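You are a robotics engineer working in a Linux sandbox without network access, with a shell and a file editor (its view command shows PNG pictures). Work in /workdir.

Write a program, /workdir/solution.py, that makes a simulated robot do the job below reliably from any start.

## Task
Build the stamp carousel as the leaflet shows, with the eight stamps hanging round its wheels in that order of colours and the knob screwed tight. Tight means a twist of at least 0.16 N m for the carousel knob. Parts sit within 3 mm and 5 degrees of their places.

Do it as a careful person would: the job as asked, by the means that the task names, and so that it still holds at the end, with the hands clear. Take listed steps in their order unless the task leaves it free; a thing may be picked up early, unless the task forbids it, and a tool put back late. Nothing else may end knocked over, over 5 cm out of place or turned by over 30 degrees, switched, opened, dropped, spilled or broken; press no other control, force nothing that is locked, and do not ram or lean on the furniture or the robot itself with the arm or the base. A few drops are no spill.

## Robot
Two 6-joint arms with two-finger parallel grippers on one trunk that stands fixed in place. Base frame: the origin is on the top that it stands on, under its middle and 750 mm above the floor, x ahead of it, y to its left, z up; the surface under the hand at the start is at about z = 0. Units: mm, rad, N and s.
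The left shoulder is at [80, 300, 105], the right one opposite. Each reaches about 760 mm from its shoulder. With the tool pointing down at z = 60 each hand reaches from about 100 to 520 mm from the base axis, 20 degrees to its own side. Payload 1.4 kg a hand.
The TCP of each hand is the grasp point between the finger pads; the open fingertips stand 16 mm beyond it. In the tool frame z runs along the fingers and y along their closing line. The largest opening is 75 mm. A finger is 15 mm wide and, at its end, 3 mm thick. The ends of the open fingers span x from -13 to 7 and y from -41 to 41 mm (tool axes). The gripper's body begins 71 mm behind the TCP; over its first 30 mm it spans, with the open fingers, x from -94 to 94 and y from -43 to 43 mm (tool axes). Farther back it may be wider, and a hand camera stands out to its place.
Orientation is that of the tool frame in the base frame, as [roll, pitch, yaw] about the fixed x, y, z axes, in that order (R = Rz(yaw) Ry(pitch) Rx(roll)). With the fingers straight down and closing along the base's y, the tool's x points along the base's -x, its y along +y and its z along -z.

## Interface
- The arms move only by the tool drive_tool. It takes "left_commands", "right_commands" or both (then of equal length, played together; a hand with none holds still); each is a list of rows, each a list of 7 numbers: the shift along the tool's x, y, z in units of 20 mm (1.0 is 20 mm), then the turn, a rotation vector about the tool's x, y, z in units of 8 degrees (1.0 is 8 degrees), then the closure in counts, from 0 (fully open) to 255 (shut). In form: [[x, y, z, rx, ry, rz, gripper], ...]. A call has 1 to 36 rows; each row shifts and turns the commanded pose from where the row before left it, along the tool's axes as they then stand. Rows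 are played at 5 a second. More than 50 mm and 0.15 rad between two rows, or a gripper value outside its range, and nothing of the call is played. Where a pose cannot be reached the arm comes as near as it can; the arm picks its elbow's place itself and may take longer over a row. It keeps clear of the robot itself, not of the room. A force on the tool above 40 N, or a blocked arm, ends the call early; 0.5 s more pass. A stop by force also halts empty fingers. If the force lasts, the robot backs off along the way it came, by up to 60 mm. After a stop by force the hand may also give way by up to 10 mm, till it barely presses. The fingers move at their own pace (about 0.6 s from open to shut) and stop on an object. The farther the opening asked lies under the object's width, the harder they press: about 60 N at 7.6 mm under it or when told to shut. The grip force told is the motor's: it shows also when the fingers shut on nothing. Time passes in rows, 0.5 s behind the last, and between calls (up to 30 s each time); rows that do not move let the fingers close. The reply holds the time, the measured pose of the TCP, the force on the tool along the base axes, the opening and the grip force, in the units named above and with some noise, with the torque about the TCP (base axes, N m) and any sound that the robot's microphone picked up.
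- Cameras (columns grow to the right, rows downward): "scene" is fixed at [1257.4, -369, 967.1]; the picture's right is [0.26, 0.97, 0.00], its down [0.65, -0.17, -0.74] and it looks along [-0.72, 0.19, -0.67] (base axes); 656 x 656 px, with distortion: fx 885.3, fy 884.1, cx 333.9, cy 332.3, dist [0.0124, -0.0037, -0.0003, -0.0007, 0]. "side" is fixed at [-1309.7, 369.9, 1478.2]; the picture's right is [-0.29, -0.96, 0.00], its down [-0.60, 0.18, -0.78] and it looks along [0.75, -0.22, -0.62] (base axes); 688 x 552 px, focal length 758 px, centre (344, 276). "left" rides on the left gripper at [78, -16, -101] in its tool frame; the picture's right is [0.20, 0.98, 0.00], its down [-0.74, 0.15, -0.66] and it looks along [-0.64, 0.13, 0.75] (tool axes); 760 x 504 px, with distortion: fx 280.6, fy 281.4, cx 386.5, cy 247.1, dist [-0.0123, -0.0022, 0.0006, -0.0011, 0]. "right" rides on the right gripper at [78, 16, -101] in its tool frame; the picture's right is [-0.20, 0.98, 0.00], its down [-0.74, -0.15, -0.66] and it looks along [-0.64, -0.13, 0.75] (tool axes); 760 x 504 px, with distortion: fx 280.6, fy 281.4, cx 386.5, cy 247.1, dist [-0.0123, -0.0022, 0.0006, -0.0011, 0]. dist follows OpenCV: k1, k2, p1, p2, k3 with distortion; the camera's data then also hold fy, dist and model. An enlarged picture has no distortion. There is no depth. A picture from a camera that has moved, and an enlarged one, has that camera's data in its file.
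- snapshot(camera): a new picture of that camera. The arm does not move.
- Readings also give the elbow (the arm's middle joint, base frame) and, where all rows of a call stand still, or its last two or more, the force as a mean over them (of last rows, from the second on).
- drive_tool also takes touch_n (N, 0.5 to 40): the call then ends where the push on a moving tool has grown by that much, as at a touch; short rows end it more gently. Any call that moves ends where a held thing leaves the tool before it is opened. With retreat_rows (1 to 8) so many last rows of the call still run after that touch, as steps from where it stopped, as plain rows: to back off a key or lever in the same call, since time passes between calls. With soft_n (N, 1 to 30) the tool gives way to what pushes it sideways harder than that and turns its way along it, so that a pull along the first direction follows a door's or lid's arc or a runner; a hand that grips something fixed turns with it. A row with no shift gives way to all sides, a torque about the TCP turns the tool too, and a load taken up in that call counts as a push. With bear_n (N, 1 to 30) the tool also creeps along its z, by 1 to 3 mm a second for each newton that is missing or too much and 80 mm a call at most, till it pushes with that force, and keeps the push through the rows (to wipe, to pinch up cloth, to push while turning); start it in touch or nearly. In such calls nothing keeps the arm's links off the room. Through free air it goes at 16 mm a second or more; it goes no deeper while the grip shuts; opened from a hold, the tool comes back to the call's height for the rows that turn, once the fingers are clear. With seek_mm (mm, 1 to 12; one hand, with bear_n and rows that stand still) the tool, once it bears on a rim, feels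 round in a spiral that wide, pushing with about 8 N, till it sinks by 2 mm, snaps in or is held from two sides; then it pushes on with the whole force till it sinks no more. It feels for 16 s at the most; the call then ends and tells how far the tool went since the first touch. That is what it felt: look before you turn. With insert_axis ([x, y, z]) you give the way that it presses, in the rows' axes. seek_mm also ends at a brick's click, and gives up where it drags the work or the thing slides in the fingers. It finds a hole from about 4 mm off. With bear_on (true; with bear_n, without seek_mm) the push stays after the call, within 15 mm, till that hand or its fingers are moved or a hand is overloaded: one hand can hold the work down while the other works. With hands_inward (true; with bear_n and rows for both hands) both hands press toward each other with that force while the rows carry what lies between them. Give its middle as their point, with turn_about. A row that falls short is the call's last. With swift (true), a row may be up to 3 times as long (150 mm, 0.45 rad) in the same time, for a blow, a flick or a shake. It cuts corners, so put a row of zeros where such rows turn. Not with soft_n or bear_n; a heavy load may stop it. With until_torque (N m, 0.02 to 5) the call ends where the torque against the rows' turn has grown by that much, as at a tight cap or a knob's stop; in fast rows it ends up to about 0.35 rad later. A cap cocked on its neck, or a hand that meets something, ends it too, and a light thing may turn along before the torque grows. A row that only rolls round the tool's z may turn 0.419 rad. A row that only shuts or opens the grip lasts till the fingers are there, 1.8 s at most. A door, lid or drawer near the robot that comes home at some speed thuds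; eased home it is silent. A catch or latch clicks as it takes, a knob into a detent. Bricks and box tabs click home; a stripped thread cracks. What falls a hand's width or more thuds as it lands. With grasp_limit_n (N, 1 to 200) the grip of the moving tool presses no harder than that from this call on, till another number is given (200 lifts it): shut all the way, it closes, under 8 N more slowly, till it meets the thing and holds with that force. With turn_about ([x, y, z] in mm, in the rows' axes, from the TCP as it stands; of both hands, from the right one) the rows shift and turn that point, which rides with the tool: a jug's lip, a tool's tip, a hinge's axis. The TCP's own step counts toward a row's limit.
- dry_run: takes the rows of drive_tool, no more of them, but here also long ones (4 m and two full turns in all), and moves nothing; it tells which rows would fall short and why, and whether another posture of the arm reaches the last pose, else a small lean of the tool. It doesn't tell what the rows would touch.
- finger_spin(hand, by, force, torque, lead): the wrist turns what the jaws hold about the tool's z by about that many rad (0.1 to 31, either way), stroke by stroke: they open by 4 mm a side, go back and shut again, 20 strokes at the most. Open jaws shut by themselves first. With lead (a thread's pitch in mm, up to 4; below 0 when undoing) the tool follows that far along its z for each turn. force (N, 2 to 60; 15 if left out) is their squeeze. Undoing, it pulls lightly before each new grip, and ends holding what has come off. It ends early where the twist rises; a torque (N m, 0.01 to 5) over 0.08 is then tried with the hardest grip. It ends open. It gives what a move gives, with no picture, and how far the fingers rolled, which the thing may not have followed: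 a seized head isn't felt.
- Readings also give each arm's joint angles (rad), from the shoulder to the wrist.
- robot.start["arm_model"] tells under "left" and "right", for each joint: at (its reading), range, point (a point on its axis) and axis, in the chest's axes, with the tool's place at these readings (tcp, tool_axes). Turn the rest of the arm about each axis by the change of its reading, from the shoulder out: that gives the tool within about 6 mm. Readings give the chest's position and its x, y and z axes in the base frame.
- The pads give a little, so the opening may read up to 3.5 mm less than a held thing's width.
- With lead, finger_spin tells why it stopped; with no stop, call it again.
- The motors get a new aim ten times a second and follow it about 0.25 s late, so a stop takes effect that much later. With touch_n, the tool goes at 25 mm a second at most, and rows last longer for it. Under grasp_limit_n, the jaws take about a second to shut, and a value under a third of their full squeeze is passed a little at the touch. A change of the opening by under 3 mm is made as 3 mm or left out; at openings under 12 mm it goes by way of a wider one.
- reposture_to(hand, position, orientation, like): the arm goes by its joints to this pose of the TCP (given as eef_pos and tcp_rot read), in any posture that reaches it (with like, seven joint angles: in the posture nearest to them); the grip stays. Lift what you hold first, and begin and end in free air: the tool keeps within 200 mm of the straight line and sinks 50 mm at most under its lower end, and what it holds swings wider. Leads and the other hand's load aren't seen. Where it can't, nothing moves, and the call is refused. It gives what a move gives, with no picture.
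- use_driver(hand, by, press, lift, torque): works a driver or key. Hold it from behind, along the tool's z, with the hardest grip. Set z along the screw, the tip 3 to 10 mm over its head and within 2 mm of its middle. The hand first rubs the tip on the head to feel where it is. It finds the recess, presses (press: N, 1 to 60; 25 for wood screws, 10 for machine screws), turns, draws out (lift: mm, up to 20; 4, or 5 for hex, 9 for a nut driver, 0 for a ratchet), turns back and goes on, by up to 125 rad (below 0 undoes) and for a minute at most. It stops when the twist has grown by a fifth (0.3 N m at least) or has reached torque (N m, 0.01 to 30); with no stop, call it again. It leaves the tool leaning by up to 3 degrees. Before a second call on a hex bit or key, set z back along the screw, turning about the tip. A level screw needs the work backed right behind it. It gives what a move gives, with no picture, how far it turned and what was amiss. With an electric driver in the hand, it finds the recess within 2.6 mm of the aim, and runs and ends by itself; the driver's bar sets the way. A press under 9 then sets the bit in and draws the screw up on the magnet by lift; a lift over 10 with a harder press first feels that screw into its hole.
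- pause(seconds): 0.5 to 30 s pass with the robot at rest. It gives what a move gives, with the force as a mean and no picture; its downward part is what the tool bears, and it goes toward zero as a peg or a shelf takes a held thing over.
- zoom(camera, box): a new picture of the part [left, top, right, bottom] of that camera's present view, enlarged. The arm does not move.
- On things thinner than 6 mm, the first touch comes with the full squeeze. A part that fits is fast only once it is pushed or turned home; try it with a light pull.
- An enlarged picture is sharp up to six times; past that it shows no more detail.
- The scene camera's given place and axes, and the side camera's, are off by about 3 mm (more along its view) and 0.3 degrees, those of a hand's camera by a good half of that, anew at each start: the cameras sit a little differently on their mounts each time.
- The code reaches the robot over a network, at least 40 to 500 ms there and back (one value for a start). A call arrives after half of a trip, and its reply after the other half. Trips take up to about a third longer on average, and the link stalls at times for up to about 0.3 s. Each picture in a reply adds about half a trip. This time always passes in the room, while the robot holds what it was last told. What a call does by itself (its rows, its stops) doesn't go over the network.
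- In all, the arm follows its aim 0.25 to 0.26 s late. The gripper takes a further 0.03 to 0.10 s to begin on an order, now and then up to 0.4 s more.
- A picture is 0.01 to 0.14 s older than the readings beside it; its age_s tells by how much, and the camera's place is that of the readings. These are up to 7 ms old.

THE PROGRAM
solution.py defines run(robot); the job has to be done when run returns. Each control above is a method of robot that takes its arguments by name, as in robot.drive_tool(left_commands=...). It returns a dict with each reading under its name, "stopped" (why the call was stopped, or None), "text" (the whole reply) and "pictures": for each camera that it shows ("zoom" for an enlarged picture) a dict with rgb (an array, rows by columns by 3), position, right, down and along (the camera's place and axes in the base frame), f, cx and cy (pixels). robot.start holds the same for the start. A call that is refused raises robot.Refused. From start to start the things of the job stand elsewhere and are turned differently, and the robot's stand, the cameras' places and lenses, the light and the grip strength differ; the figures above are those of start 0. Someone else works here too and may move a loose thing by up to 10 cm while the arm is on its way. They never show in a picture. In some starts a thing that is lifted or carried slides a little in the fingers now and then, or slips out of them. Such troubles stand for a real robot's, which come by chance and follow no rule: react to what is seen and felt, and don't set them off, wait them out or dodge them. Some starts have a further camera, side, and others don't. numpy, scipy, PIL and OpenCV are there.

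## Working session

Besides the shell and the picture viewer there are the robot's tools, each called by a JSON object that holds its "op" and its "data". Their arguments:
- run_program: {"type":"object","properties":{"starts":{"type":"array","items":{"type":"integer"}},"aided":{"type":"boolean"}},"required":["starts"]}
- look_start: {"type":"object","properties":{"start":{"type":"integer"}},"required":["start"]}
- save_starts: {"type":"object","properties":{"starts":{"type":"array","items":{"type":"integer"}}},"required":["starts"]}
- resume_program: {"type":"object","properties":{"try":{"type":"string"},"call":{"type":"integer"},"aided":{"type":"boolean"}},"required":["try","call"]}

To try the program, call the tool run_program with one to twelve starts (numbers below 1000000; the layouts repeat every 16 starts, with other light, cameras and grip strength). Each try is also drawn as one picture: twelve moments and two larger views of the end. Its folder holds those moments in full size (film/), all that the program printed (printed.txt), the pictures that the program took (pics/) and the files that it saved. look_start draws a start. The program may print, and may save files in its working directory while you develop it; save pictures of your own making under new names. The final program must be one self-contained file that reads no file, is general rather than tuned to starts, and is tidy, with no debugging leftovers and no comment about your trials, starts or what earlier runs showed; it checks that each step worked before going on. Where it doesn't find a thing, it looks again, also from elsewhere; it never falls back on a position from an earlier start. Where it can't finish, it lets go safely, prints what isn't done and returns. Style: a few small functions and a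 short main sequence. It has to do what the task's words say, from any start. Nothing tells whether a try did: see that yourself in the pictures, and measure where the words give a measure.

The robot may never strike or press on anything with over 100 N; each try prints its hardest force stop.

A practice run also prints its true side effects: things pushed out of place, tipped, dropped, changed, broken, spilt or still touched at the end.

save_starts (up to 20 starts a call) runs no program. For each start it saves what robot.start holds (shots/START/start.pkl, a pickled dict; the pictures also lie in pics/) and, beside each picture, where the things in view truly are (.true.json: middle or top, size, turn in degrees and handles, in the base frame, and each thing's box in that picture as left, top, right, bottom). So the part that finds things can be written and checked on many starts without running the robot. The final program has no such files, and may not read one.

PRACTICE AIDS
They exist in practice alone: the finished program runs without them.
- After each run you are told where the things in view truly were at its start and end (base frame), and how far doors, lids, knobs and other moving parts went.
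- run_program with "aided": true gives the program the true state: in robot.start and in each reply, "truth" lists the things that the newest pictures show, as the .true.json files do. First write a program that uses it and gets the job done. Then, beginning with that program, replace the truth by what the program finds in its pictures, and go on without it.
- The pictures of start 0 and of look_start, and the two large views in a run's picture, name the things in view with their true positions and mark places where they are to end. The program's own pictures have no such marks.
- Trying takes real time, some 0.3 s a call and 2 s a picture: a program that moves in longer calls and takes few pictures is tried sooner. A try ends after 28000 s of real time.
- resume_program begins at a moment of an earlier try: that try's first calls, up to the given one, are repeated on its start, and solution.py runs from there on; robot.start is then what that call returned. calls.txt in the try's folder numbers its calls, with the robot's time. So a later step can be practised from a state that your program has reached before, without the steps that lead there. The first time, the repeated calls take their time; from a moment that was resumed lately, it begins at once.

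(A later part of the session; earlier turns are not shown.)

```bash
cd /workdir && cat src/50_arm.py src/55_calibrate.py src/60_plan.py
```

```text
# ---------------------------------------------------------------- moving an arm

OPEN = 75
HOME = np.array([-35, -25, 95, 82, 0, 0]) * DEG
AWAY = np.array([45, -38, 102, 82, 0, 0]) * DEG


def mirrored(q, side):
    return q * [side, 1, 1, 1, side, side]


class Arm:
    """One arm. Its poses are true ones: the readings corrected by joint offsets and a shift of the base."""

    def __init__(self, robot, name):
        self.robot, self.name, self.side = robot, name, SIDES[name]
        self.offsets, self.shift = np.zeros(6), np.zeros(3)
        self.read(robot.drive_tool(**{name + "_commands": [[0] * 7]}))
        self.size = np.array(robot.start["pictures"][name]["rgb"].shape[1::-1], float)
        self.lens = robot.zoom(camera=name, box=[0, 0, *self.size.tolist()])["pictures"]["zoom"]
        self.told_mount = self.mount = inv(forward(self.side, self.q)[0]) @ camera_pose(self.lens)
        self.aim, self.goal, self.opening = self.q, self.pose(), OPEN
        self.perch = mirrored(HOME, self.side)      # where it waits and watches
        self.away = mirrored(AWAY, self.side)       # where it is least in the other arm's way
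        self.held = self.grasp = None               # the part in the fingers, with its pose in the tool frame

    def read(self, reply):
        roll, pitch, yaw = reply[self.name + "_tcp_rot"]
        self.q = inverse(self.side, frame(rot(yaw * Z) @ rot(pitch * Y) @ rot(roll * X), reply[self.name + "_eef_pos"]))
        self.gap, self.reply = reply[self.name + "_finger_gap"], reply

    def pose(self, q=None):
        return shifted(forward(self.side, (self.q if q is None else q) + self.offsets)[0], self.shift)

    def joints(self, pose, margin=0.0):
        """The joint readings for a pose, or None where it is out of reach."""
        q = inverse(self.side, shifted(pose, -self.shift), 50 + 300 * margin)
        if q is not None and (q - self.offsets > LOW + margin).all() and (q - self.offsets < HIGH - margin).all():
            return q - self.offsets

    def balls(self, q, gap):
        """The hand's balls, fingers first, then the links'."""
        T, joints = forward(self.side, q + self.offsets)
        return np.vstack([placed(T, hand_balls(self.side, gap)), link_balls(joints)]) + [*self.shift, 0]

    def load(self):
        """The held part in the base frame, as a list."""
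        return [self.held.moved(self.pose())] if self.held else []

    def play(self, path, **options):
        """Sends the commanded joints along the path; a stop on the way is trouble."""
        poses = [forward(self.side, q)[0] for q in [self.aim, *path]]
        steps = [inv(a) @ b for a, b in zip(poses, poses[1:])]
        closure = 255 * (1 - self.opening / OPEN)
        rows = [[*(s[:3, 3] / 20).tolist(), *(rotvec(s[:3, :3]) / (8 * DEG)).tolist(), float(closure)] for s in steps]
        for i in range(0, len(rows), 36):
            self.read(self.robot.drive_tool(**{self.name + "_commands": rows[i:i + 36]}, **options))
            self.aim = path[min(i + 36, len(path)) - 1]
            if self.reply["stopped"] or abs(self.aim - self.q).max() > 0.15:
                debug("stopped", self.name, self.reply["stopped"], (self.aim - self.q) / DEG, self.reply["text"])  # DEBUG
                self.aim, self.goal = self.q, self.pose()
                raise Trouble(f"the {self.name} arm was stopped: {self.reply['stopped']}")

    def swing(self, *stops):
        """Moves by the joints through the given postures."""
        path = []
        for a, b in zip([self.aim, *stops], stops):
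            poses = [self.pose(q) for q in np.linspace(a, b, 9)]
            steps = [inv(s) @ t for s, t in zip(poses, poses[1:])]
            rows = 8 * max(max(norm(s[:3, 3]) / 28, norm(rotvec(s[:3, :3])) / 0.12) for s in steps)
            path += list(np.linspace(a, b, int(rows) + 2)[1:])
        self.goal = self.pose(stops[-1])
        self.play([*path[:-1], np.mean(path[-2:], axis=0), path[-1]])

    def miss(self):
        """The way from where the hand, or what it holds, is to where it should be."""
        point = self.held.middle() if self.held else np.zeros(3)
        return apply(self.goal, point) - apply(self.pose(), point)

    def glide(self, goal, gain=0, step=10, **options):
        """Moves straight to the goal, making up for that share of the way by which the arm missed the last one."""
        start = self.pose(self.aim)
        end = shifted(goal, (start[:3, 3] - self.goal[:3, 3] + np.multiply(gain, self.miss())).clip(-14, 14))
        n = int(max(norm(end[:3, 3] - start[:3, 3]) / step, norm(rotvec((inv(start) @ end)[:3, :3])) / 0.11)) + 1
        path = [self.joints(between(start, end, t), -0.04) for t in np.arange(1, n + 1) / n]
        if any(q is None for q in path):
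            raise Trouble("a straight move is out of reach")
        self.goal = goal
        self.play(path, **options)

    def creep(self, goal, step=4, tolerance=0.8, gain=0.8):
        """Goes to the goal in short steps, each corrected by the readings."""
        start = self.goal
        n = max(1, round(norm(goal[:3, 3] - start[:3, 3]) / step))
        for i in range(1, n + 6):
            self.glide(between(start, goal, min(1, i / n)), gain)
            if i >= n and norm(np.multiply(gain, self.miss())) < tolerance * np.max(gain):
                break
        debug("  crept", n, i, self.miss())  # DEBUG

    def grip(self, opening, force=None):
        self.opening = opening
        self.play([self.aim], **({"grasp_limit_n": force} if force else {}))

    def zoom(self, box):
        picture = self.robot.zoom(camera=self.name, box=[float(v) for v in box])["pictures"]["zoom"]
        self.q = inverse(self.side, camera_pose(picture) @ inv(self.told_mount))
        return picture

    def view(self, picture, error=np.eye(4)):
        """The view of a picture just taken, with the arm moved by its error."""
        balls = [placed(error, self.balls(self.q, self.gap)), self.other.balls(self.other.q, self.other.gap)]
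        return View(picture, error @ self.pose() @ self.mount, np.vstack(balls))

    def look(self, points):
        """A view enlarged to hold the points."""
        local = apply(inv(self.pose() @ self.mount), points)
        u = self.lens["f"] * local[:, :2] / np.maximum(local[:, 2:], 10) + [self.lens["cx"], self.lens["cy"]]
        u = u.clip(0, self.size * [1, 0.7])
        span = self.size * np.clip((np.ptp(u, axis=0) / self.size).max(), 1 / 5, 1)
        low = ((u.min(0) + u.max(0) - span) / 2).clip(0, self.size - span)
        return self.view(self.zoom([*low, *(low + span)]))

    def panorama(self):
        """The half of the picture that the hand leaves free, enlarged twice."""
        width, height = self.size / 2
        first, second = (self.zoom([x, 0, x + width, height]) for x in (0, width))
        return self.view({**first, "rgb": np.hstack([first["rgb"], second["rgb"]])})
# ---------------------------------------------------------------- calibration

# Expected size and spread of an arm's errors: joint offsets, shift of its base, shift and turn of its camera.
ERROR_MEAN = np.r_[np.array([0, 0.3, -0.2, 0, 0, 0]) * DEG, np.zeros(9)]
ERROR_SIGMA = np.r_[np.array([0.4, 0.5, 0.4, 4, 2, 2.5]) * DEG, [30] * 3, 1.2, 1.2, 1.5, [0.2 * DEG] * 3]


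def sighting(arm, view, foot):
    return arm, arm.q, apply(inv(view.pose), [foot.at(0), foot.at(ROD_TOP)])


def calibrate(arms, sightings):
    """Sets the arms' errors so that all sightings of the rod show one upright rod on the table; returns its place."""
    def misfits(x):
        gauge = []
        for arm, error in zip(arms, x[2:].reshape(2, -1) * ERROR_SIGMA + ERROR_MEAN):
            arm.offsets, arm.shift, arm.mount = error[:6], error[6:9], arm.told_mount @ twist(error[9:], np.zeros(3))
            usual = tool([300, 300 * arm.side, 130], 0, 0)
            gauge += [*(arm.pose(inverse(arm.side, usual)) - usual)[:3, 3] / 4]
        rods = [apply(arm.pose(q) @ arm.mount, ends) - [[*x[:2], 0], [*x[:2], ROD_TOP]] for arm, q, ends in sightings]
        return np.r_[np.ravel(rods) / 1.5, x[2:], gauge]

    x = least_squares(misfits, np.r_[300, np.zeros(31)]).x
    worst = abs(misfits(x)[:6 * len(sightings)]).reshape(-1, 6).max(1)
    debug("calibrated", x[:2], worst, *(arm.offsets / DEG for arm in arms))  # DEBUG
    if worst.max() > 5 and len(sightings) > 2:
        del sightings[worst.argmax()]
        return calibrate(arms, sightings)
    return np.array([*x[:2], 0])
# ---------------------------------------------------------------- planning

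BOARD = 8           # height of the boards that the parts stand on
STAND_OFF = 80      # how far behind a grasp the hand begins its approach
SPARE = 8           # room between each open finger and the part


class Cell:
    """What stands where: the arms, the parts on the carousel (its foot first) and the loose ones."""

    def __init__(self, robot):
        self.arms = [Arm(robot, name) for name in SIDES]
        self.arms[0].other, self.arms[1].other = self.arms[::-1]
        self.built, self.loose, self.visited = [], [], [[60, 340], [60, -340], [-30, 0]]

    def note_places(self):
        """Widens the work area to all parts; outside it stand the leaflet and other unknown things."""
        self.visited += [part.middle()[:2] + min(part.shape.radius, 40) * level(a)[:2]
                         for part in self.built + self.loose for a in np.arange(8) * np.pi / 4]


class Space:
    """The free space of one arm, with the other arm in a given posture."""

    def __init__(self, cell, arm, without=(), other_at=None):
        self.arm = arm
        self.parts = [p for p in cell.built + cell.loose if p not in without]
        self.blocks = np.vstack([STANDS, *(p.cylinders() for p in self.parts)])
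        self.other = arm.other.balls(*(other_at or (arm.other.q, arm.other.gap)))
        self.sides = ConvexHull(cell.visited).equations

    def room(self, q, gap, held=None, floor=BOARD):
        """The least distance from the arm and what it holds to anything else."""
        balls = self.arm.balls(q, gap)
        if held is not None:
            balls = np.vstack([balls, held.moved(self.arm.pose(q)).balls()])
        low = balls[:, 2] - balls[:, 3]
        outside = (balls[:, :2] @ self.sides[:, :2].T + self.sides[:, 2]).max(1) + balls[:, 3]
        from_shoulder = norm(balls[:, :2] - shoulder_axis(self.arm.side)[:2], axis=1) + balls[:, 3]
        known = np.maximum(35 + 0.4 * low - outside, np.minimum(low - 130, 260 + 0.4 * low - from_shoulder)).min()
        known = max(known, 12 * np.exp(min(known - 12, 0) / 45))
        fingers = 2 * len(FINGER)
        rooms = [known, gaps_to(balls, self.blocks).min(), 3 * (low[:fingers].min() - floor) + 3, low[fingers:].min() - 16,
                 gap_between(balls, self.other)]
        self.why = np.argmin(rooms)  # DEBUG
        return min(rooms)

    def cost(self, stops, floor=BOARD):
        """How awkward it is to pass through the stops (pose, gap, held); infinite where it can't be done."""
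        postures = []
        for pose, _, _ in stops:
            postures.append(self.arm.joints(pose, 0.02))
            if postures[-1] is None:
                return np.inf
        postures = np.array(postures)
        room = np.inf
        for q, (_, gap, held) in zip(postures, stops):
            room = min(room, self.room(q, gap, held, floor))
            if room < 2:
                return np.inf
        slack = min((postures - LOW).min(), (HIGH - postures).min(), (postures[:, 2].min() - 0.2) / 4)
        self.least = room, slack  # DEBUG
        return 100 / min(room, 30) + 0.4 / min(slack, 0.3) + (postures[:, 4:] ** 2).sum(1).max()

    def route(self, goal, gap, held=None):
        """Postures that lead to the goal with the most room, backing off and drawing the arm in as far as it helps."""
        arm, start = self.arm, self.arm.aim

        @cache
        def leg(a, b):
            path = np.linspace(a, b, int(abs(np.subtract(b, a)).max() / 0.05) + 2)
            near_end = np.minimum(abs(path - start).max(1), abs(path - goal).max(1))
            return min(self.room(q, gap, held) + max(0, 20 - 80 * d) for q, d in zip(path, near_end)), len(path)

        def rating(stops):
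            rooms, lengths = zip(*(leg(tuple(a), tuple(b)) for a, b in zip(stops, stops[1:])))
            return min(*rooms, 35) - 0.04 * sum(lengths), min(rooms)

        def way_out(q):
            vias = [arm.joints(backed(shifted(arm.pose(q), up * Z), back), 0.02) for up, back in product((0, 50, 110), (0, 50, 100))]
            return max(([q, via, np.r_[q[0], AWAY[1:]]] for via in [q, *vias] if via is not None), key=rating)[1:]

        stops = [start, goal]
        if rating(stops)[1] < 35:
            vias = way_out(start) + way_out(goal)[::-1]
            stops = max(([start, *compress(vias, used), goal] for used in product((0, 1), repeat=4)), key=rating)
        debug("route", self.arm.name, len(stops) - 1, rating(stops)[1])  # DEBUG
        if rating(stops)[1] < 5:
            raise Trouble("no free way for the arm")
        return stops[1:]


@dataclass
class Grasp:
    """How a hand takes a part: at which of its holds, tilted from its axis and turned about it."""
    arm: Arm
    hold: tuple
    tilt: float
    turn: float = 0
    cost: float = 0

    def pose(self, part):
        height, _, on_pads = self.hold
        return spun(part.pose, self.turn) @ tool(height * Z, 0, self.tilt) @ frame(p=np.negative(on_pads))

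    def held(self, part):
        return part.moved(inv(self.pose(part)))

    def width(self):
        return self.hold[1]

    def opening(self):
        return self.hold[1] + (SPARE if self.hold[2] is PAD_CORNER else 2 * SPARE)

    def stops(self, part):
        return [(backed(self.pose(part), way), self.opening(), None) for way in (0, 25, 50, STAND_OFF)]

    def fits(self, part):
        """Whether the shut fingers keep off the part's wider pieces."""
        wider = [c for c in self.held(part).cylinders() if c[6] > self.width() / 2 + 1]
        return not wider or gaps_to(hand_balls(self.arm.side, self.width()), np.array(wider)).min() > 0.5


def lift_poses(pose):
    return [shifted(pose, 15 * Z), shifted(pose, 35 * Z), backed(shifted(pose, 75 * Z), 40)]


def pick_cost(space, grasp, part):
    """How awkward it is to take the part from the table so; a part hidden from the hand's camera costs more."""
    pose = grasp.pose(part)
    if pose[2, 2] > -0.4:
        return np.inf
    floor = part.middle()[2] - min(part.shape.rests, key=lambda r: abs(np.cos(r[0]) - part.pose[2, 2]))[1]
    lifts = [(lifted, grasp.width(), grasp.held(part)) for lifted in lift_poses(pose)[1:]]
    cost = space.cost(grasp.stops(part) + lifts, floor)
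    if np.isfinite(cost):
        eye = (backed(pose, 35) @ grasp.arm.mount)[:3, 3]
        cost += 8 * np.any([other.hides(part.spine(), eye) for other in space.parts], axis=0).mean()
    return cost


def table_grasps(cell, part, hold, tilts):
    """The grasps with a level closing line by which an arm can lift the part, cheapest first."""
    turns = np.arange(0, 360, 10) * DEG
    if part.lying():
        turns = bearing(part.pose[2]) + np.array([0, 12, -12, 180, 192, 168]) * DEG
    found = []
    for arm in cell.arms:
        space = Space(cell, arm, [part], (arm.other.away, OPEN))
        for tilt in tilts:
            for turn in turns if Grasp(arm, hold, tilt).fits(part) else ():
                found.append(Grasp(arm, hold, tilt, turn))
                found[-1].cost = pick_cost(space, found[-1], part)
    return sorted((g for g in found if np.isfinite(g.cost)), key=lambda g: g.cost)


def cheapest(options):
    """The (cost, ...) with the least cost, or None if none can be done."""
    return min((o for o in options if np.isfinite(o[0])), key=lambda o: o[0], default=None)


class OnRod:
    """The place of a part that goes over the rod and comes to rest at a height."""
    tilts = np.arange(15, 61, 5) * DEG

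    def __init__(self, cell, height):
        self.cell, self.height = cell, height

    def at(self, height):
        return backed(self.cell.built[0].pose, -height)

    def seat(self):
        return self.at(self.height)

    def plan(self, grasp, held):
        """(cost, turn about the rod) for a part held so."""
        space = Space(self.cell, grasp.arm, self.cell.built[:1], (grasp.arm.other.perch, OPEN))

        def cost(turn):
            high, low = (spun(self.at(h), turn) @ inv(held.pose) for h in (ROD_TOP + 25, ROD_TOP - 10))
            return space.cost([(high, grasp.width(), held), (low, grasp.opening(), None),
                               (backed(low, 50), grasp.opening(), None)]) + 4 * grasp.tilt

        return cheapest((cost(turn), turn) for turn in np.arange(0, 360, 10) * DEG)


class InSlot:
    """The place of a stamp in one of a wheel's slots."""
    tilts = np.arange(0, 51, 10) * DEG

    def __init__(self, cell, wheel, slot):
        self.cell, self.wheel, self.slot = cell, wheel, slot

    def at(self, out, up):
        mouth = spun(self.wheel.pose, 2 * np.pi * self.slot / self.wheel.shape.slots)
        return mouth @ frame(p=(self.wheel.shape.radius - 18 + out, 0, DISC - 46.4 + up))

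    def seat(self):
        return self.at(0, 0)

    def plan(self, grasp, held):
        """(cost, turn about the stamp's axis) for a stamp held so."""
        space = Space(self.cell, grasp.arm, (), (grasp.arm.other.perch, OPEN))

        def cost(turn):
            poses = [spun(self.at(*way), turn) @ inv(held.pose) for way in ((0, 8), (15, 8), (30, 8), (50, 15))]
            return space.cost([(poses[0], grasp.width() + 10, None), *((pose, grasp.width(), None) for pose in poses[1:3]),
                               (poses[3], grasp.width(), held), *((backed(poses[0], way), grasp.width() + 10, None) for way in (30, 60))])

        return cheapest((cost(turn), turn) for turn in np.arange(0, 360, 10) * DEG)


def direct_plan(cell, part, place):
    """(cost, grasp) by which one arm takes the part from the table to its place."""
    if not part.upright():
        return None
    best = {}
    for grasp in table_grasps(cell, part, part.shape.holds[0], place.tilts):
        best.setdefault((grasp.arm.name, grasp.tilt), grasp)
    plans = [(grasp, place.plan(grasp, grasp.held(part))) for grasp in best.values()]
    return cheapest((grasp.cost + plan[0], grasp) for grasp, plan in plans if plan)


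def meetings(cell, giving, part):
    """Poses of the part in which the giving arm can hold it out, with their costs."""
    space = Space(cell, giving.arm, [part], (giving.arm.other.perch, OPEN))
    found = []
    for x, y, z, slope, aside in product((200, 280), (-50, 50), (170, 250), (15, 55, 90), (-35, 0, 35)):
        R = rot((aside - 90 * giving.arm.side) * DEG * Z) @ rot(slope * DEG * Y)
        for turn in np.arange(0, 360, 30) * DEG:
            shown = Part(part.shape, spun(frame(R, (x, y, z)), turn))
            pose = giving.pose(shown)
            cost = space.cost([(pose, giving.opening(), giving.held(part)), (backed(pose, 60), giving.opening(), None)])
            found.append((cost + z / 100, shown))
    return sorted((o for o in found if np.isfinite(o[0])), key=lambda o: o[0])


def handover_plan(cell, giving, part, place):
    """(cost, where the part is shown, grasp) by which the other arm takes it over and brings it to its place."""
    taker, options = giving.arm.other, []
    grasps = [Grasp(taker, part.shape.holds[0], tilt) for tilt in place.tilts]
    uses = sorted((plan[0], g.tilt) for g in grasps if (plan := place.plan(g, g.held(part))))[:3]
    for cost, shown in meetings(cell, giving, part)[:40] if uses else ():
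        space = Space(cell, taker, [part], (giving.arm.joints(giving.pose(shown)), giving.width() + 4))
        for (use, tilt), turn in product(uses, np.arange(0, 360, 30) * DEG):
            taking = Grasp(taker, part.shape.holds[0], tilt, turn)
            options.append((cost + use + space.cost(taking.stops(shown)), shown, taking))
    return cheapest(options)


def indirect_plan(cell, part, place):
    """(cost, grasp) by which one arm takes a part to hand it over."""
    grasps = [grasp for hold in part.shape.holds[1:] for grasp in table_grasps(cell, part, hold, np.arange(-180, 180, 10) * DEG)]
    tried = {}
    for giving in sorted(grasps, key=lambda g: g.cost):
        if tried.setdefault((giving.arm.name, giving.hold, giving.tilt > 0), giving) is giving:
            if plan := handover_plan(cell, giving, part, place):
                return giving.cost + plan[0], giving


def plan_for(cell, part, place):
    """(cost, grasp) for taking the part to its place, or None."""
    return direct_plan(cell, part, place) or indirect_plan(cell, part, place)


def vantage(arm, point, heading, back):
    """A posture that aims the tool down at the point from about that far back, or None."""
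    for more, height, nearer in product(range(0, 30, 3), (260, 300), (0, 30, 60)):
        tilt = np.arctan2(back - nearer, height) + more * DEG
        q = arm.joints(tool(point - (back - nearer) * level(heading) + height * Z, heading, tilt), 0.05)
        if q is not None:
            return q


def perch_for(arm, foot):
    """A drawn-in posture from which the arm's camera watches the carousel."""
    way = foot.at(0) - shoulder_axis(arm.side)
    postures = [np.array([bearing(way), -42 * DEG, 102 * DEG, pitch, 0, 0]) for pitch in np.arange(50, 86, 2) * DEG]
    return max(postures, key=lambda q: unit(foot.at(0) - arm.pose(q)[:3, 3]) @ arm.pose(q)[:3, 2])
```

```bash
cd /workdir && cat src/70_see.py src/80_act.py src/99_debug.py
```

```text
# ---------------------------------------------------------------- looking about

SURVEY = np.array([[-71, -31, 107, 80, 16, 95], [2, -35, 103, 82, 0, 76], [5, -31, 106, 81, -12, -49],
                   [30, -10, 100, 83, -12, -50], [52, -14, 121, 76, 62, -74], [22, -41, 127, 74, 53, -109]]) * DEG


def travel(cell, arm, goal, without=()):
    if goal is None:
        raise Trouble("a place is out of reach")
    arm.swing(*Space(cell, arm, without).route(goal, max(arm.gap, arm.opening), arm.held))


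def first_sight(cell):
    """Sightings of the foot from wherever it first shows."""
    for turn, least in product((0, -25, 25), (0.7,)):
        found = []
        for arm in cell.arms:
            goal = mirrored(HOME + [turn * DEG, 0, 0, 0, 0, 0], arm.side)
            arm.swing(np.r_[arm.aim[0], goal[1:]], goal)
            view = arm.view(arm.zoom([0, 0, *arm.size]))
            if foot := find_foot(view):
                found.append((foot.score, sighting(arm, view, foot)))
                draw(view, [foot], "first sight")  # DEBUG
        score, seen = max(found, key=lambda f: f[0], default=(0, None))
        debug("first sight", [f[0] for f in found])  # DEBUG
        if score > least:
            return [seen]
    raise Trouble("the foot is not to be seen")


def get_bearings(cell):
    """Finds the foot, and calibrates both arms on it."""
    sightings = first_sight(cell)
    cell.built = [Part(FOOT, frame(p=calibrate(cell.arms, sightings)))]
    cell.note_places()
    for arm in sorted(cell.arms, key=lambda a: a is not sightings[0][0]):
        for aside, back in ((0, 200), (-35, 150), (35, 150), (0, 100)):
            foot = cell.built[0]
            q = vantage(arm, foot.at(0), bearing(foot.at(0) - shoulder_axis(arm.side)) + aside * DEG, back)
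            if q is None or Space(cell, arm).room(q, OPEN) < 20:
                continue
            travel(cell, arm, q)
            known = any(seen[0] is arm for seen in sightings)
            view = arm.look(foot.box(20)) if known else arm.view(arm.zoom([0, 0, *arm.size]))
            seen = fit_foot(view, foot) if known else find_foot(view)
            draw(view, [seen], "bearings")  # DEBUG
            if seen and seen.score > 0.65:
                sightings.append(sighting(arm, view, seen))
                foot.pose = frame(p=calibrate(cell.arms, sightings))
        arm.perch = perch_for(arm, cell.built[0])
        travel(cell, arm, arm.perch)
    return sightings


def panoramas(cell, shift=0.0):
    """(arm, postures of both arms, picture) from each survey posture; shift turns these a little."""
    taken = []
    for arm in cell.arms:
        for q in SURVEY + [shift, 0, 0, 0, 0, 0]:
            if Space(cell, arm).room(mirrored(q, arm.side), OPEN) > 15:
                travel(cell, arm, mirrored(q, arm.side))
                taken.append((arm, arm.panorama(), arm.q, arm.other.q))
        travel(cell, arm, arm.perch)
    return taken


def recalibrate(cell, taken, sightings):
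    """Adds the panoramas' sightings of the bare foot to the calibration, and moves their cameras to match."""
    foot = cell.built[0]
    for arm, view, q, _ in taken:
        if view.sees(foot.at(np.array([[0], [100]]))).all() and (seen := fit_foot(view, foot)).score > 0.7:
            sightings.append((arm, q, sighting(arm, view, seen)[2]))
    foot.pose = frame(p=calibrate(cell.arms, sightings))
    for arm, view, q, _ in taken:
        view.pose = arm.pose(q) @ arm.mount


def survey(cell, sightings=None):
    """Finds the parts that are neither on the carousel nor in a hand; looks again while some are missing."""
    placed_already = cell.built + [arm.held for arm in cell.arms if arm.held]
    names = [name for name in COLOURS if name not in [p.name for p in placed_already]]
    counts = {shape: count - sum(p.shape is shape for p in placed_already)
              for shape, count in ((LARGE_WHEEL, 1), (SMALL_WHEEL, 1), (STAMP, 8), (TUBE, 2), (KNOB, 1))}
    taken = []
    for shift in (0, 0.2, -0.2):
        taken += panoramas(cell, shift)
        if sightings and not shift:
            recalibrate(cell, taken, sightings)
        views = [copy(view) for _, view, _, _ in taken]
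        for view in views:
            view.cover(np.vstack([p.cylinders() for p in cell.built]))
        cell.loose = [part for shape, count in counts.items() for part in find_parts(views, shape, count)]
        if len(cell.loose) == sum(counts.values()):
            break
    if stamps := [p for p in cell.loose if p.shape is STAMP]:
        name_stamps(stamps, names)
    cell.note_places()
    for p in cell.loose: debug("found", p.name or p.shape.height, p.middle(), p.pose[:3, 2], p.score)  # DEBUG
    for view in views: draw(view, cell.loose, "survey")  # DEBUG


def spot(cell, arm, part, reach):
    """Looks at a part that is to be taken, and updates its pose and those of its neighbours."""
    view = arm.look(part.box(15 + 4 * reach))
    near = [p for p in cell.built + cell.loose if p is not part and norm(p.middle() - part.middle()) < 170]

    def fitted(guess):
        fitting = Fit([guess, *near])
        fitting.search(view, fitting.free(fitting.parts, part.middle(), spread([reach] * 3 + [0.002 * reach] * 2 + [0])))
        for p in fitting.parts:
            if p not in cell.built:
                doubt = rest_doubt(p, 0.6 * reach) if p is not guess or part in cell.loose else play_in(arm.other, reach)
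                fitting.search(view, fitting.free([p], p.middle(), doubt))
        fitting.align([view])
        return fitting.share([guess]), fitting

    either_way = reach > 5 and part in cell.loose and (part.shape is KNOB or part.shape is STAMP and part.lying())
    shares = [fitted(guess) for guess in ([part, part.flipped()] if either_way else [part])]
    share, fitting = max(shares, key=lambda pair: pair[0])
    seen = fitting.placed(fitting.parts[0])
    draw(view, [fitting.placed(p) for p in fitting.parts], "spot")  # DEBUG
    debug("spot", arm.name, np.array([s[0] for s in shares]), seen.middle() - part.middle(), "in hand", apply(inv(arm.pose()), seen.middle()), np.array([fitting.share([p]) for p in near]))  # DEBUG
    if share < 0.45:
        raise Trouble("a part is not where it was")
    part.pose = seen.pose
    for p in near:
        if p in cell.loose:
            p.pose = fitting.placed(p).pose


def play_in(arm, reach):
    """How far a part may have slid in the fingers."""
    return spread(np.array([1, 0.5, 1, 0.01, 0.04, 0.015]) * reach, arm.pose()[:3, :3])


def look_at_load(cell, arm, reach=2.0):
    """Finds how the held part sits in the fingers."""
    view = arm.look(arm.load()[0].box(15))
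    seen = fit(view, arm.load()[0], play_in(arm, reach), centre=arm.pose()[:3, 3])
    draw(view, [seen], "load")  # DEBUG
    debug("load", arm.name, seen.score, apply(inv(arm.pose()), seen.middle()) - arm.held.middle(), rotvec((seen.pose @ inv(arm.load()[0].pose))[:3, :3]) @ arm.pose()[:3, :3] / DEG)  # DEBUG
    if seen.score > 0.45:
        arm.held = seen.moved(inv(arm.pose()))
    return seen.score


def wheel_groups(cell):
    """Each wheel on the carousel with the stamps that hang on it."""
    return [[wheel] + [p for p in cell.built if p.shape is STAMP and abs(p.at(46)[2] - wheel.at(DISC)[2]) < 25]
            for wheel in cell.built if wheel.shape.slots]


def move_all(parts, motion):
    for part in parts:
        part.pose = motion @ part.pose


def measure(cell, arm, focus, reach=1.5, checked=None):
    """Finds the carousel and the held part as the arm sees them, with the other arm's camera as a second eye.

    Returns how far the part to be checked is from its place.
    """
    foot = cell.built[0]
    points = np.vstack([*(p.box(10) for p in cell.built[1:] + arm.load()), foot.at(ROD_TOP + 10), foot.box(5)[::2]])
    own, second = arm.look(points), arm.other.look(points)
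    load = arm.load()
    fitting = Fit(cell.built + load)
    freedoms = [fitting.free(cell.built, focus, spread(np.array([1, 1, 1, 0.003, 0.003, 0]) * reach))]
    freedoms += [fitting.free(group, foot.at(0), spread([0, 0, 0, 0, 0, 0.02 * reach], foot.pose[:3, :3]))
                 for group in wheel_groups(cell)]
    freedoms += [fitting.free(load, arm.pose()[:3, 3], play_in(arm, 0.4 * reach + 0.6))] if load else []
    for freedom in freedoms:
        fitting.search(own, freedom)
    fitting.search(second, fitting.free(cell.built + load, focus, spread([4, 4, 4, 0.012, 0.012, 0.012]), second))
    fitting.align([own, second])
    if fitting.share(cell.built, second) < 0.4:
        fitting.align([own])
    for view in (own, second): draw(view, [fitting.placed(p, view) for p in fitting.parts], "measure")  # DEBUG
    debug("measure", arm.name, np.array([fitting.share(ps, v) for ps in (cell.built, load) for v in (own, second)]), *(np.r_[f.x[:3], f.x[3:] / DEG].round(1) if norm(f.doubt[:3]) > 1e-4 else f.x[5:] / DEG for f in fitting.freedoms))  # DEBUG
    debug("   truth", near_foot(arm.robot.last))  # DEBUG
    if fitting.share(cell.built) < 0.45:
        raise Trouble("the carousel is not where it was")
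    if load and fitting.share(load) < 0.4:
        raise Trouble("the part in the fingers is not to be made out")
    if load:
        arm.held = fitting.placed(load[0]).moved(inv(arm.pose()))
    miss = 0
    if checked:
        own_way = fitting.free([checked], checked.middle(), spread([1.5, 1.5, 2, 0.03, 0.03, 0]))
        fitting.align([own, second])
        miss = norm(own_way.x[:3]) if fitting.share([checked]) > 0.45 else np.inf
        debug("   CHECK", fitting.share([checked], own), fitting.share([checked], second), own_way.x[:3], own_way.x[3:] / DEG)  # DEBUG
        own_way.x = np.zeros(6)
    for part in cell.built:
        part.pose = fitting.placed(part).pose
    return miss
# ---------------------------------------------------------------- handling the parts

SQUEEZE = 25


def draw_near(cell, grasp, part):
    """Brings the open hand to where its approach begins, and looks."""
    arm = grasp.arm
    arm.opening = grasp.opening()
    travel(cell, arm, arm.joints(backed(grasp.pose(part), STAND_OFF)))
    spot(cell, arm, part, 6)


def take(cell, grasp, part):
    """Brings the fingers round the part, looking on the way, and shuts them."""
    arm = grasp.arm
    arm.glide(backed(grasp.pose(part), 60))
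    arm.creep(backed(grasp.pose(part), 32), step=14, tolerance=3)
    spot(cell, arm, part, 2.5)
    arm.creep(grasp.pose(part), step=6, tolerance=1)
    spot(cell, arm, part, 1.5)
    if norm((grasp.pose(part) - arm.pose())[:3, 3]) > 1.6:
        arm.creep(grasp.pose(part), tolerance=1)
    arm.grip(0, SQUEEZE)
    debug("gripped", arm.name, arm.gap, grasp.width(), arm.reply[arm.name + "_gripper_force"], "off", apply(inv(arm.pose()), grasp.pose(part)[:3, 3]))  # DEBUG
    if not -5 < arm.gap - grasp.width() < 2.5:
        raise Trouble("the fingers did not shut on the part")
    held = part.moved(inv(arm.pose()))
    arm.held, arm.grasp = held.moved(frame(p=-held.at(grasp.hold[0])[1] * Y)), grasp


def pick(cell, grasp, part):
    """Lifts the part, unless a look from near by shows that this grasp won't do; tells which."""
    arm, other = grasp.arm, grasp.arm.other
    if min(gap_between(arm.balls(arm.joints(pose), OPEN), other.balls(other.q, OPEN)) for pose, _, _ in grasp.stops(part)) < 70:
        travel(cell, other, other.away)
    axis = part.pose[:3, 2]
    draw_near(cell, grasp, part)
    if axis @ part.pose[:3, 2] < 0.9 or pick_cost(Space(cell, arm, [part]), grasp, part) > grasp.cost + 20:
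        return False
    take(cell, grasp, part)
    cell.loose.remove(part)
    for pose, step in zip(lift_poses(arm.goal), (4, 7, 15)):
        arm.glide(pose, step=step)
    look_at_load(cell, arm)
    return True


def post_watch(cell, arm):
    """Brings the other arm back to its perch."""
    if abs(arm.other.aim - arm.other.perch).max() > 0.01:
        travel(cell, arm, arm.perch)
        travel(cell, arm.other, arm.other.perch)


def let_go(arm, spare=10):
    arm.grip(arm.grasp.width() + spare)
    part, arm.held = arm.load()[0], None
    return part


def hand_over(cell, giver, place):
    """Passes the held part to the other arm, which takes it the way it has to be fitted."""
    travel(cell, giver, giver.perch)
    plan = handover_plan(cell, giver.grasp, giver.load()[0], place)
    if not plan:
        raise Trouble("no way to hand the part over")
    _, shown, taking = plan
    travel(cell, giver, giver.joints(giver.grasp.pose(shown)))
    look_at_load(cell, giver)
    part = giver.load()[0]
    draw_near(cell, taking, part)
    take(cell, taking, part)
    let_go(giver)
    giver.glide(backed(giver.goal, 60))
    taking.arm.glide(backed(taking.arm.goal, 30))
    travel(cell, giver, giver.perch)
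    look_at_load(cell, taking.arm)
    return taking.arm


def thread(cell, arm, place):
    """Puts the held part over the rod's threaded end, from where it slides down by itself."""
    plan = place.plan(arm.grasp, arm.held)
    if not plan:
        raise Trouble("the rod is out of reach")

    def over(height):
        return spun(place.at(ROD_TOP + height), plan[1]) @ inv(arm.held.pose)

    travel(cell, arm, arm.joints(over(25)))
    for reach in (4, *[1.5] * 9):
        measure(cell, arm, place.at(ROD_TOP)[:3, 3], reach)
        *aside, height = apply(inv(place.at(ROD_TOP)), arm.load()[0].at(0))
        debug("over the rod", np.array([*aside, height]), (inv(place.at(0)) @ arm.load()[0].pose)[:2, 2] / DEG)  # DEBUG
        if height < -5 and norm(aside) < 2.5:
            break
        if height < 8 and norm(aside) < (1.1 if height > -2 else 2.5):
            arm.creep(over(-8), step=3, tolerance=9, gain=np.array([0.8, 0.8, 0.3]))
        else:
            arm.creep(over(4), step=5, tolerance=0.7)
    else:
        raise Trouble("the part does not go over the rod")
    part = let_go(arm, 4)
    part.pose = spun(place.seat(), bearing((inv(place.seat()) @ part.pose)[:, 0]))
    arm.grip(arm.grasp.opening())
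    arm.glide(backed(arm.goal, 50))
    return part


def hang(cell, arm, place):
    """Slides the held stamp into its slot and lowers it into the seat."""
    plan = place.plan(arm.grasp, arm.held)
    if not plan:
        raise Trouble("the slot is out of reach")

    def at(out, up):
        return spun(place.at(out, up), plan[1]) @ inv(arm.held.pose)

    travel(cell, arm, arm.joints(at(50, 15)))
    for out, reach in ((29, 4), (19, 1.5)):
        measure(cell, arm, place.at(0, 46)[:3, 3], reach)
        debug("before the slot", apply(inv(place.seat()), arm.load()[0].at(40)) - 40 * Z)  # DEBUG
        arm.creep(at(out, 8), step=5, tolerance=0.8)
    arm.creep(at(10, 8), step=4, tolerance=9)
    for _ in range(3):
        arm.creep(at(0, 7), step=3.5, tolerance=1.5, gain=0.5)
        measure(cell, arm, place.at(0, 46)[:3, 3])
        out, aside, _ = apply(inv(place.seat()), arm.load()[0].at(40))
        debug("in the slot", out, aside, _ - 40, arm.miss())  # DEBUG
        if -3.5 < out < 1.5 and abs(aside) < 3:
            break
    else:
        raise Trouble("the stamp did not go into its slot")
    arm.creep(at(0, 2), step=3, tolerance=2, gain=0.5)
    part = let_go(arm)
    part.pose = place.seat()
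    arm.glide(backed(arm.goal, 60))
    return part


def fetch(cell, jobs):
    """Takes the handiest of the jobs' parts; returns the arm that holds it ready for its place, and that place."""
    for _ in range(4):
        plan = cheapest((*plan, part, place) for part, place in jobs if (plan := plan_for(cell, part, place)))
        if not plan:
            raise Trouble("no way to take the part")
        _, grasp, part, place = plan
        debug("plan", part.name, plan[0], grasp.arm.name, grasp.hold, grasp.tilt / DEG)  # DEBUG
        if pick(cell, grasp, part):
            post_watch(cell, grasp.arm)
            return grasp.arm if grasp.hold == part.shape.holds[0] else hand_over(cell, grasp.arm, place), place
        travel(cell, grasp.arm, grasp.arm.perch)
        post_watch(cell, grasp.arm)
    raise Trouble("no grasp suits the part")


def straighten(cell):
    """Stands the model of the carousel upright on the table again, where the last look had it."""
    foot = cell.built[0]
    move_all(cell.built, frame(rot(bearing(foot.pose[:, 0]) * Z), foot.at(90) * [1, 1, 0]) @ inv(foot.pose))


def fit_part(cell, jobs, put):
    arm, place = fetch(cell, jobs)
    part = put(cell, arm, place)
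    cell.built.append(part)
    measure(cell, arm, part.middle(), 2.5, part)
    travel(cell, arm, arm.perch)
    straighten(cell)


def slots_for(cell, wheel, names):
    """The slot for each colour, counter-clockwise in the given order, turned so that the arms reach them best."""
    slots = [InSlot(cell, wheel, k) for k in range(len(names))]

    def cost(name, slot):
        stamp = next((p for p in cell.loose if p.name == name), None)
        crowded = copy(cell)
        crowded.built = cell.built + [Part(STAMP, s.seat()) for s in slots if s is not slot]
        plan = stamp and plan_for(crowded, stamp, InSlot(crowded, wheel, slot.slot))
        return plan[0] if plan else 1000

    orders = [dict(zip(names, slots[k:] + slots[:k])) for k in range(len(names))]
    return min(orders, key=lambda order: sum(cost(*job) for job in order.items()))
import pickle, time, os
np.set_printoptions(precision=2, suppress=True, linewidth=170)
_LOG = []


def debug(*a, quiet=False):
    with open("debug.txt", "a") as f:
        print(*[round(float(x), 2) if isinstance(x, (float, np.floating)) else x for x in a], file=f)


def draw(view, parts, name=None, in_front=(), im=None, col=(255, 0, 255)):
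    if im is None:
        im = view.rgb[..., ::-1].copy()
        im[~view.mask] = im[~view.mask] * 0.8 + [40, 0, 0]
    for part in parts:
        for u in view.px(view.outline(part, [*parts, *in_front], 5)[0]) if part else ():
            cv2.circle(im, tuple(int(x * 16) for x in u), 12, col, -1, cv2.LINE_AA, 4)
    if name:
        os.makedirs("dbg", exist_ok=True)
        _LOG.append(name)
        cv2.imwrite(f"dbg/{len(_LOG):03d}_{name.replace(' ', '_')}.jpg", im)
    return im


def near_foot(reply):
    """The truth of what is on or near the carousel."""
    ts = reply.get("truth") or []
    foot = [t for t in ts if "foot" in t["name"]]
    return " ".join(f"{t['name'].split()[0]}{[int(v) for v in t['centre']]}t{t.get('tilt')}y{t['yaw']:.0f}" for t in ts if foot and norm(np.subtract(t["centre"], foot[0]["centre"])[:2]) < 110 and "board" not in t["name"])


class Counted:
    """The robot, with its calls counted and its newest truth kept."""

    def __init__(self, robot, first=0):
        self.robot, self.start, self.calls, self.last = robot, robot.start, first, robot.start
        self.Refused = robot.Refused

    def __getattr__(self, name):
        def call(**kw):
            self.calls += 1
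            reply = getattr(self.robot, name)(**kw)
            if reply.get("pictures"):
                self.last = reply
            if name == "drive_tool":
                for line in reply["text"].splitlines():
                    if "sound" in line or "heard" in line or "microphone" in line:
                        debug("SOUND", self.calls, line)
            return reply
        return call


def save_state(cell, tag):
    robot = cell.arms[0].robot
    shapes = {id(globals()[n]): n for n in ("FOOT", "TUBE", "STAMP", "KNOB", "LARGE_WHEEL", "SMALL_WHEEL")}
    enc = lambda p: p and (shapes[id(p.shape)], p.pose, p.name, p.colour)
    arms = [{**{k: v for k, v in vars(a).items() if k not in ("robot", "other", "held", "grasp", "reply", "lens")}, "held": enc(a.held),
             "lens": {k: v for k, v in a.lens.items() if k != "rgb"},
             "grasp": a.grasp and (a.grasp.hold, a.grasp.tilt, a.grasp.turn)} for a in cell.arms]
    pickle.dump((arms, [enc(p) for p in cell.built], [enc(p) for p in cell.loose], cell.visited), open(f"state_{tag}.pkl", "wb"))
    debug("=== state", tag, "call", getattr(robot, "calls", None), "time", cell.arms[0].reply["time"], cell.arms[1].reply["time"], "real", round(time.time() - _T0))


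def load_state(robot, path):
    arms, built, loose, visited = pickle.load(open(path, "rb"))
    dec = lambda e: e and Part(globals()[e[0]], *e[1:])
    cell = Cell.__new__(Cell)
    cell.arms, cell.built, cell.loose, cell.visited = [Arm.__new__(Arm) for a in arms], [dec(e) for e in built], [dec(e) for e in loose], visited
    for a, d, o in zip(cell.arms, arms, cell.arms[::-1]):
        a.away = mirrored(AWAY, d["side"])
        vars(a).update(d, robot=robot, other=o, held=dec(d["held"]), grasp=d["grasp"] and Grasp(a, *d["grasp"]), reply={"time": 0})
    return cell


_T0 = time.time()
```

{"op": "run_program", "data": {"starts": [3,4], "aided": true}}

```text
start 3: the program ran to its end; ended at 814 s after 710 calls; force stops 0; side effects: none; picture: runs/021_start3/film.png
truly, at the start (base frame, mm): carousel foot middle [339.0, -49.0, 91.0], turned -143.0 degrees; spacer tube middle [141.0, 8.0, 36.0], turned 114.0 degrees; large stamp wheel middle [253.0, 147.0, 19.0], turned -45.0 degrees; urgent stamp middle [455.0, -228.0, 43.0], turned -44.0 degrees; shipped stamp middle [173.0, -25.0, 43.0], turned -45.0 degrees; checked stamp middle [456.0, -320.0, 43.0], turned -44.0 degrees; draft stamp middle [62.0, 145.0, 35.0], turned -60.0 degrees; void stamp middle [163.0, 89.0, 43.0], turned 83.0 degrees; spacer tube middle [527.0, -340.0, 36.0], turned -44.0 degrees; small stamp wheel middle [599.0, -131.0, 19.0], turned 41.0 degrees; filed stamp middle [219.0, 21.0, 43.0], turned -45.0 degrees; received stamp middle [409.0, -274.0, 43.0], turned -44.0 degrees; export stamp middle [655.0, -234.0, 43.0], turned -9.0 degrees; carousel knob middle [595.0, -280.0, 20.0], turned -44.0 degrees; tape roll middle [403.0, 382.0, 24.0], turned -135.0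 degrees; right stamp board middle [533.0, -241.0, 12.0], turned -44.0 degrees
truly, at the end (base frame, mm): carousel foot middle [339.0, -49.0, 91.0], turned -143.0 degrees; spacer tube middle [339.0, -49.0, 123.0], turned 65.0 degrees; large stamp wheel middle [340.0, -49.0, 84.0], turned -76.0 degrees; urgent stamp middle [373.0, -10.0, 65.0], turned -15.0 degrees; shipped stamp middle [312.0, -5.0, 65.0], turned -31.0 degrees; checked stamp middle [289.0, -62.0, 65.0], turned 2.0 degrees; draft stamp middle [335.0, -101.0, 65.0], turned -150.0 degrees; void stamp middle [388.0, -69.0, 65.0], turned 79.0 degrees; spacer tube middle [339.0, -50.0, 46.0], turned -36.0 degrees; small stamp wheel middle [339.0, -49.0, 161.0], turned 58.0 degrees; filed stamp middle [372.0, -69.0, 142.0], turned -20.0 degrees; received stamp middle [340.0, -10.0, 142.0], turned 10.0 degrees; export stamp middle [306.0, -67.0, 142.0], turned 17.0 degrees; carousel knob middle [539.0, -258.0, 20.0], turned -45.0 degrees; right stamp board middle [533.0, -240.0, 12.0], turned -44.0 degrees; ballpoint pen middle [630.0, -388.0, 4.0], turned -127.0 degrees
trouble a part is not where it was

start 4: the program ran to its end; ended at 872 s after 720 calls; force stops 0; side effects: sc knob is still touched; picture: runs/021_start4/film.png
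truly, at the start (base frame, mm): carousel foot middle [271.0, 133.0, 91.0], turned -177.0 degrees; spacer tube middle [254.0, 459.0, 28.0], turned 148.0 degrees; large stamp wheel middle [421.0, 320.0, 19.0], turned 7.0 degrees; urgent stamp middle [284.0, -68.0, 43.0], turned -93.0 degrees; shipped stamp middle [186.0, 279.0, 43.0], turned 16.0 degrees; checked stamp middle [215.0, -129.0, 43.0], turned -93.0 degrees; draft stamp middle [265.0, 256.0, 43.0], turned 72.0 degrees; void stamp middle [315.0, 291.0, 43.0], turned 85.0 degrees; spacer tube middle [246.0, -196.0, 36.0], turned -93.0 degrees; small stamp wheel middle [415.0, -69.0, 19.0], turned -6.0 degrees; filed stamp middle [219.0, 331.0, 43.0], turned -101.0 degrees; received stamp middle [219.0, -64.0, 43.0], turned -93.0 degrees; export stamp middle [430.0, -213.0, 43.0], turned -25.0 degrees; carousel knob middle [373.0, -274.0, 12.0], turned 74.0 degrees; left stamp board middle [315.0, 325.0, 12.0], turned -90.0 degrees; ballpoint pen middle [271.0, -320.0, 4.0], turned -172.0 degrees
truly, at the end (base frame, mm): carousel foot middle [271.0, 133.0, 91.0], turned -177.0 degrees; spacer tube middle [271.0, 134.0, 123.0], turned 85.0 degrees; large stamp wheel middle [271.0, 134.0, 84.0], turned -12.0 degrees; urgent stamp middle [250.0, 182.0, 65.0], turned -100.0 degrees; shipped stamp middle [219.0, 128.0, 65.0], turned -7.0 degrees; checked stamp middle [260.0, 82.0, 65.0], turned -46.0 degrees; draft stamp middle [316.0, 107.0, 65.0], turned 62.0 degrees; void stamp middle [309.0, 169.0, 65.0], turned -4.0 degrees; small stamp wheel middle [270.0, 134.0, 161.0], turned 2.0 degrees; filed stamp middle [302.0, 154.0, 142.0], turned -152.0 degrees; received stamp middle [237.0, 152.0, 142.0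], turned -71.0 degrees; export stamp middle [272.0, 94.0, 142.0], turned 36.0 degrees; carousel knob middle [349.0, -276.0, 114.0], turned 74.0 degrees; ballpoint pen middle [271.0, -320.0, 4.0], turned -172.0 degrees; right stamp board middle [325.0, -135.0, 12.0], turned -93.0 degrees; left stamp board middle [315.0, 325.0, 12.0], turned -90.0 degrees
truly, parts that move: file cover turns from 0 (shut) to 178 (open) degrees: -0 at the start, -0 to -0 on the way, -0 at the end
```

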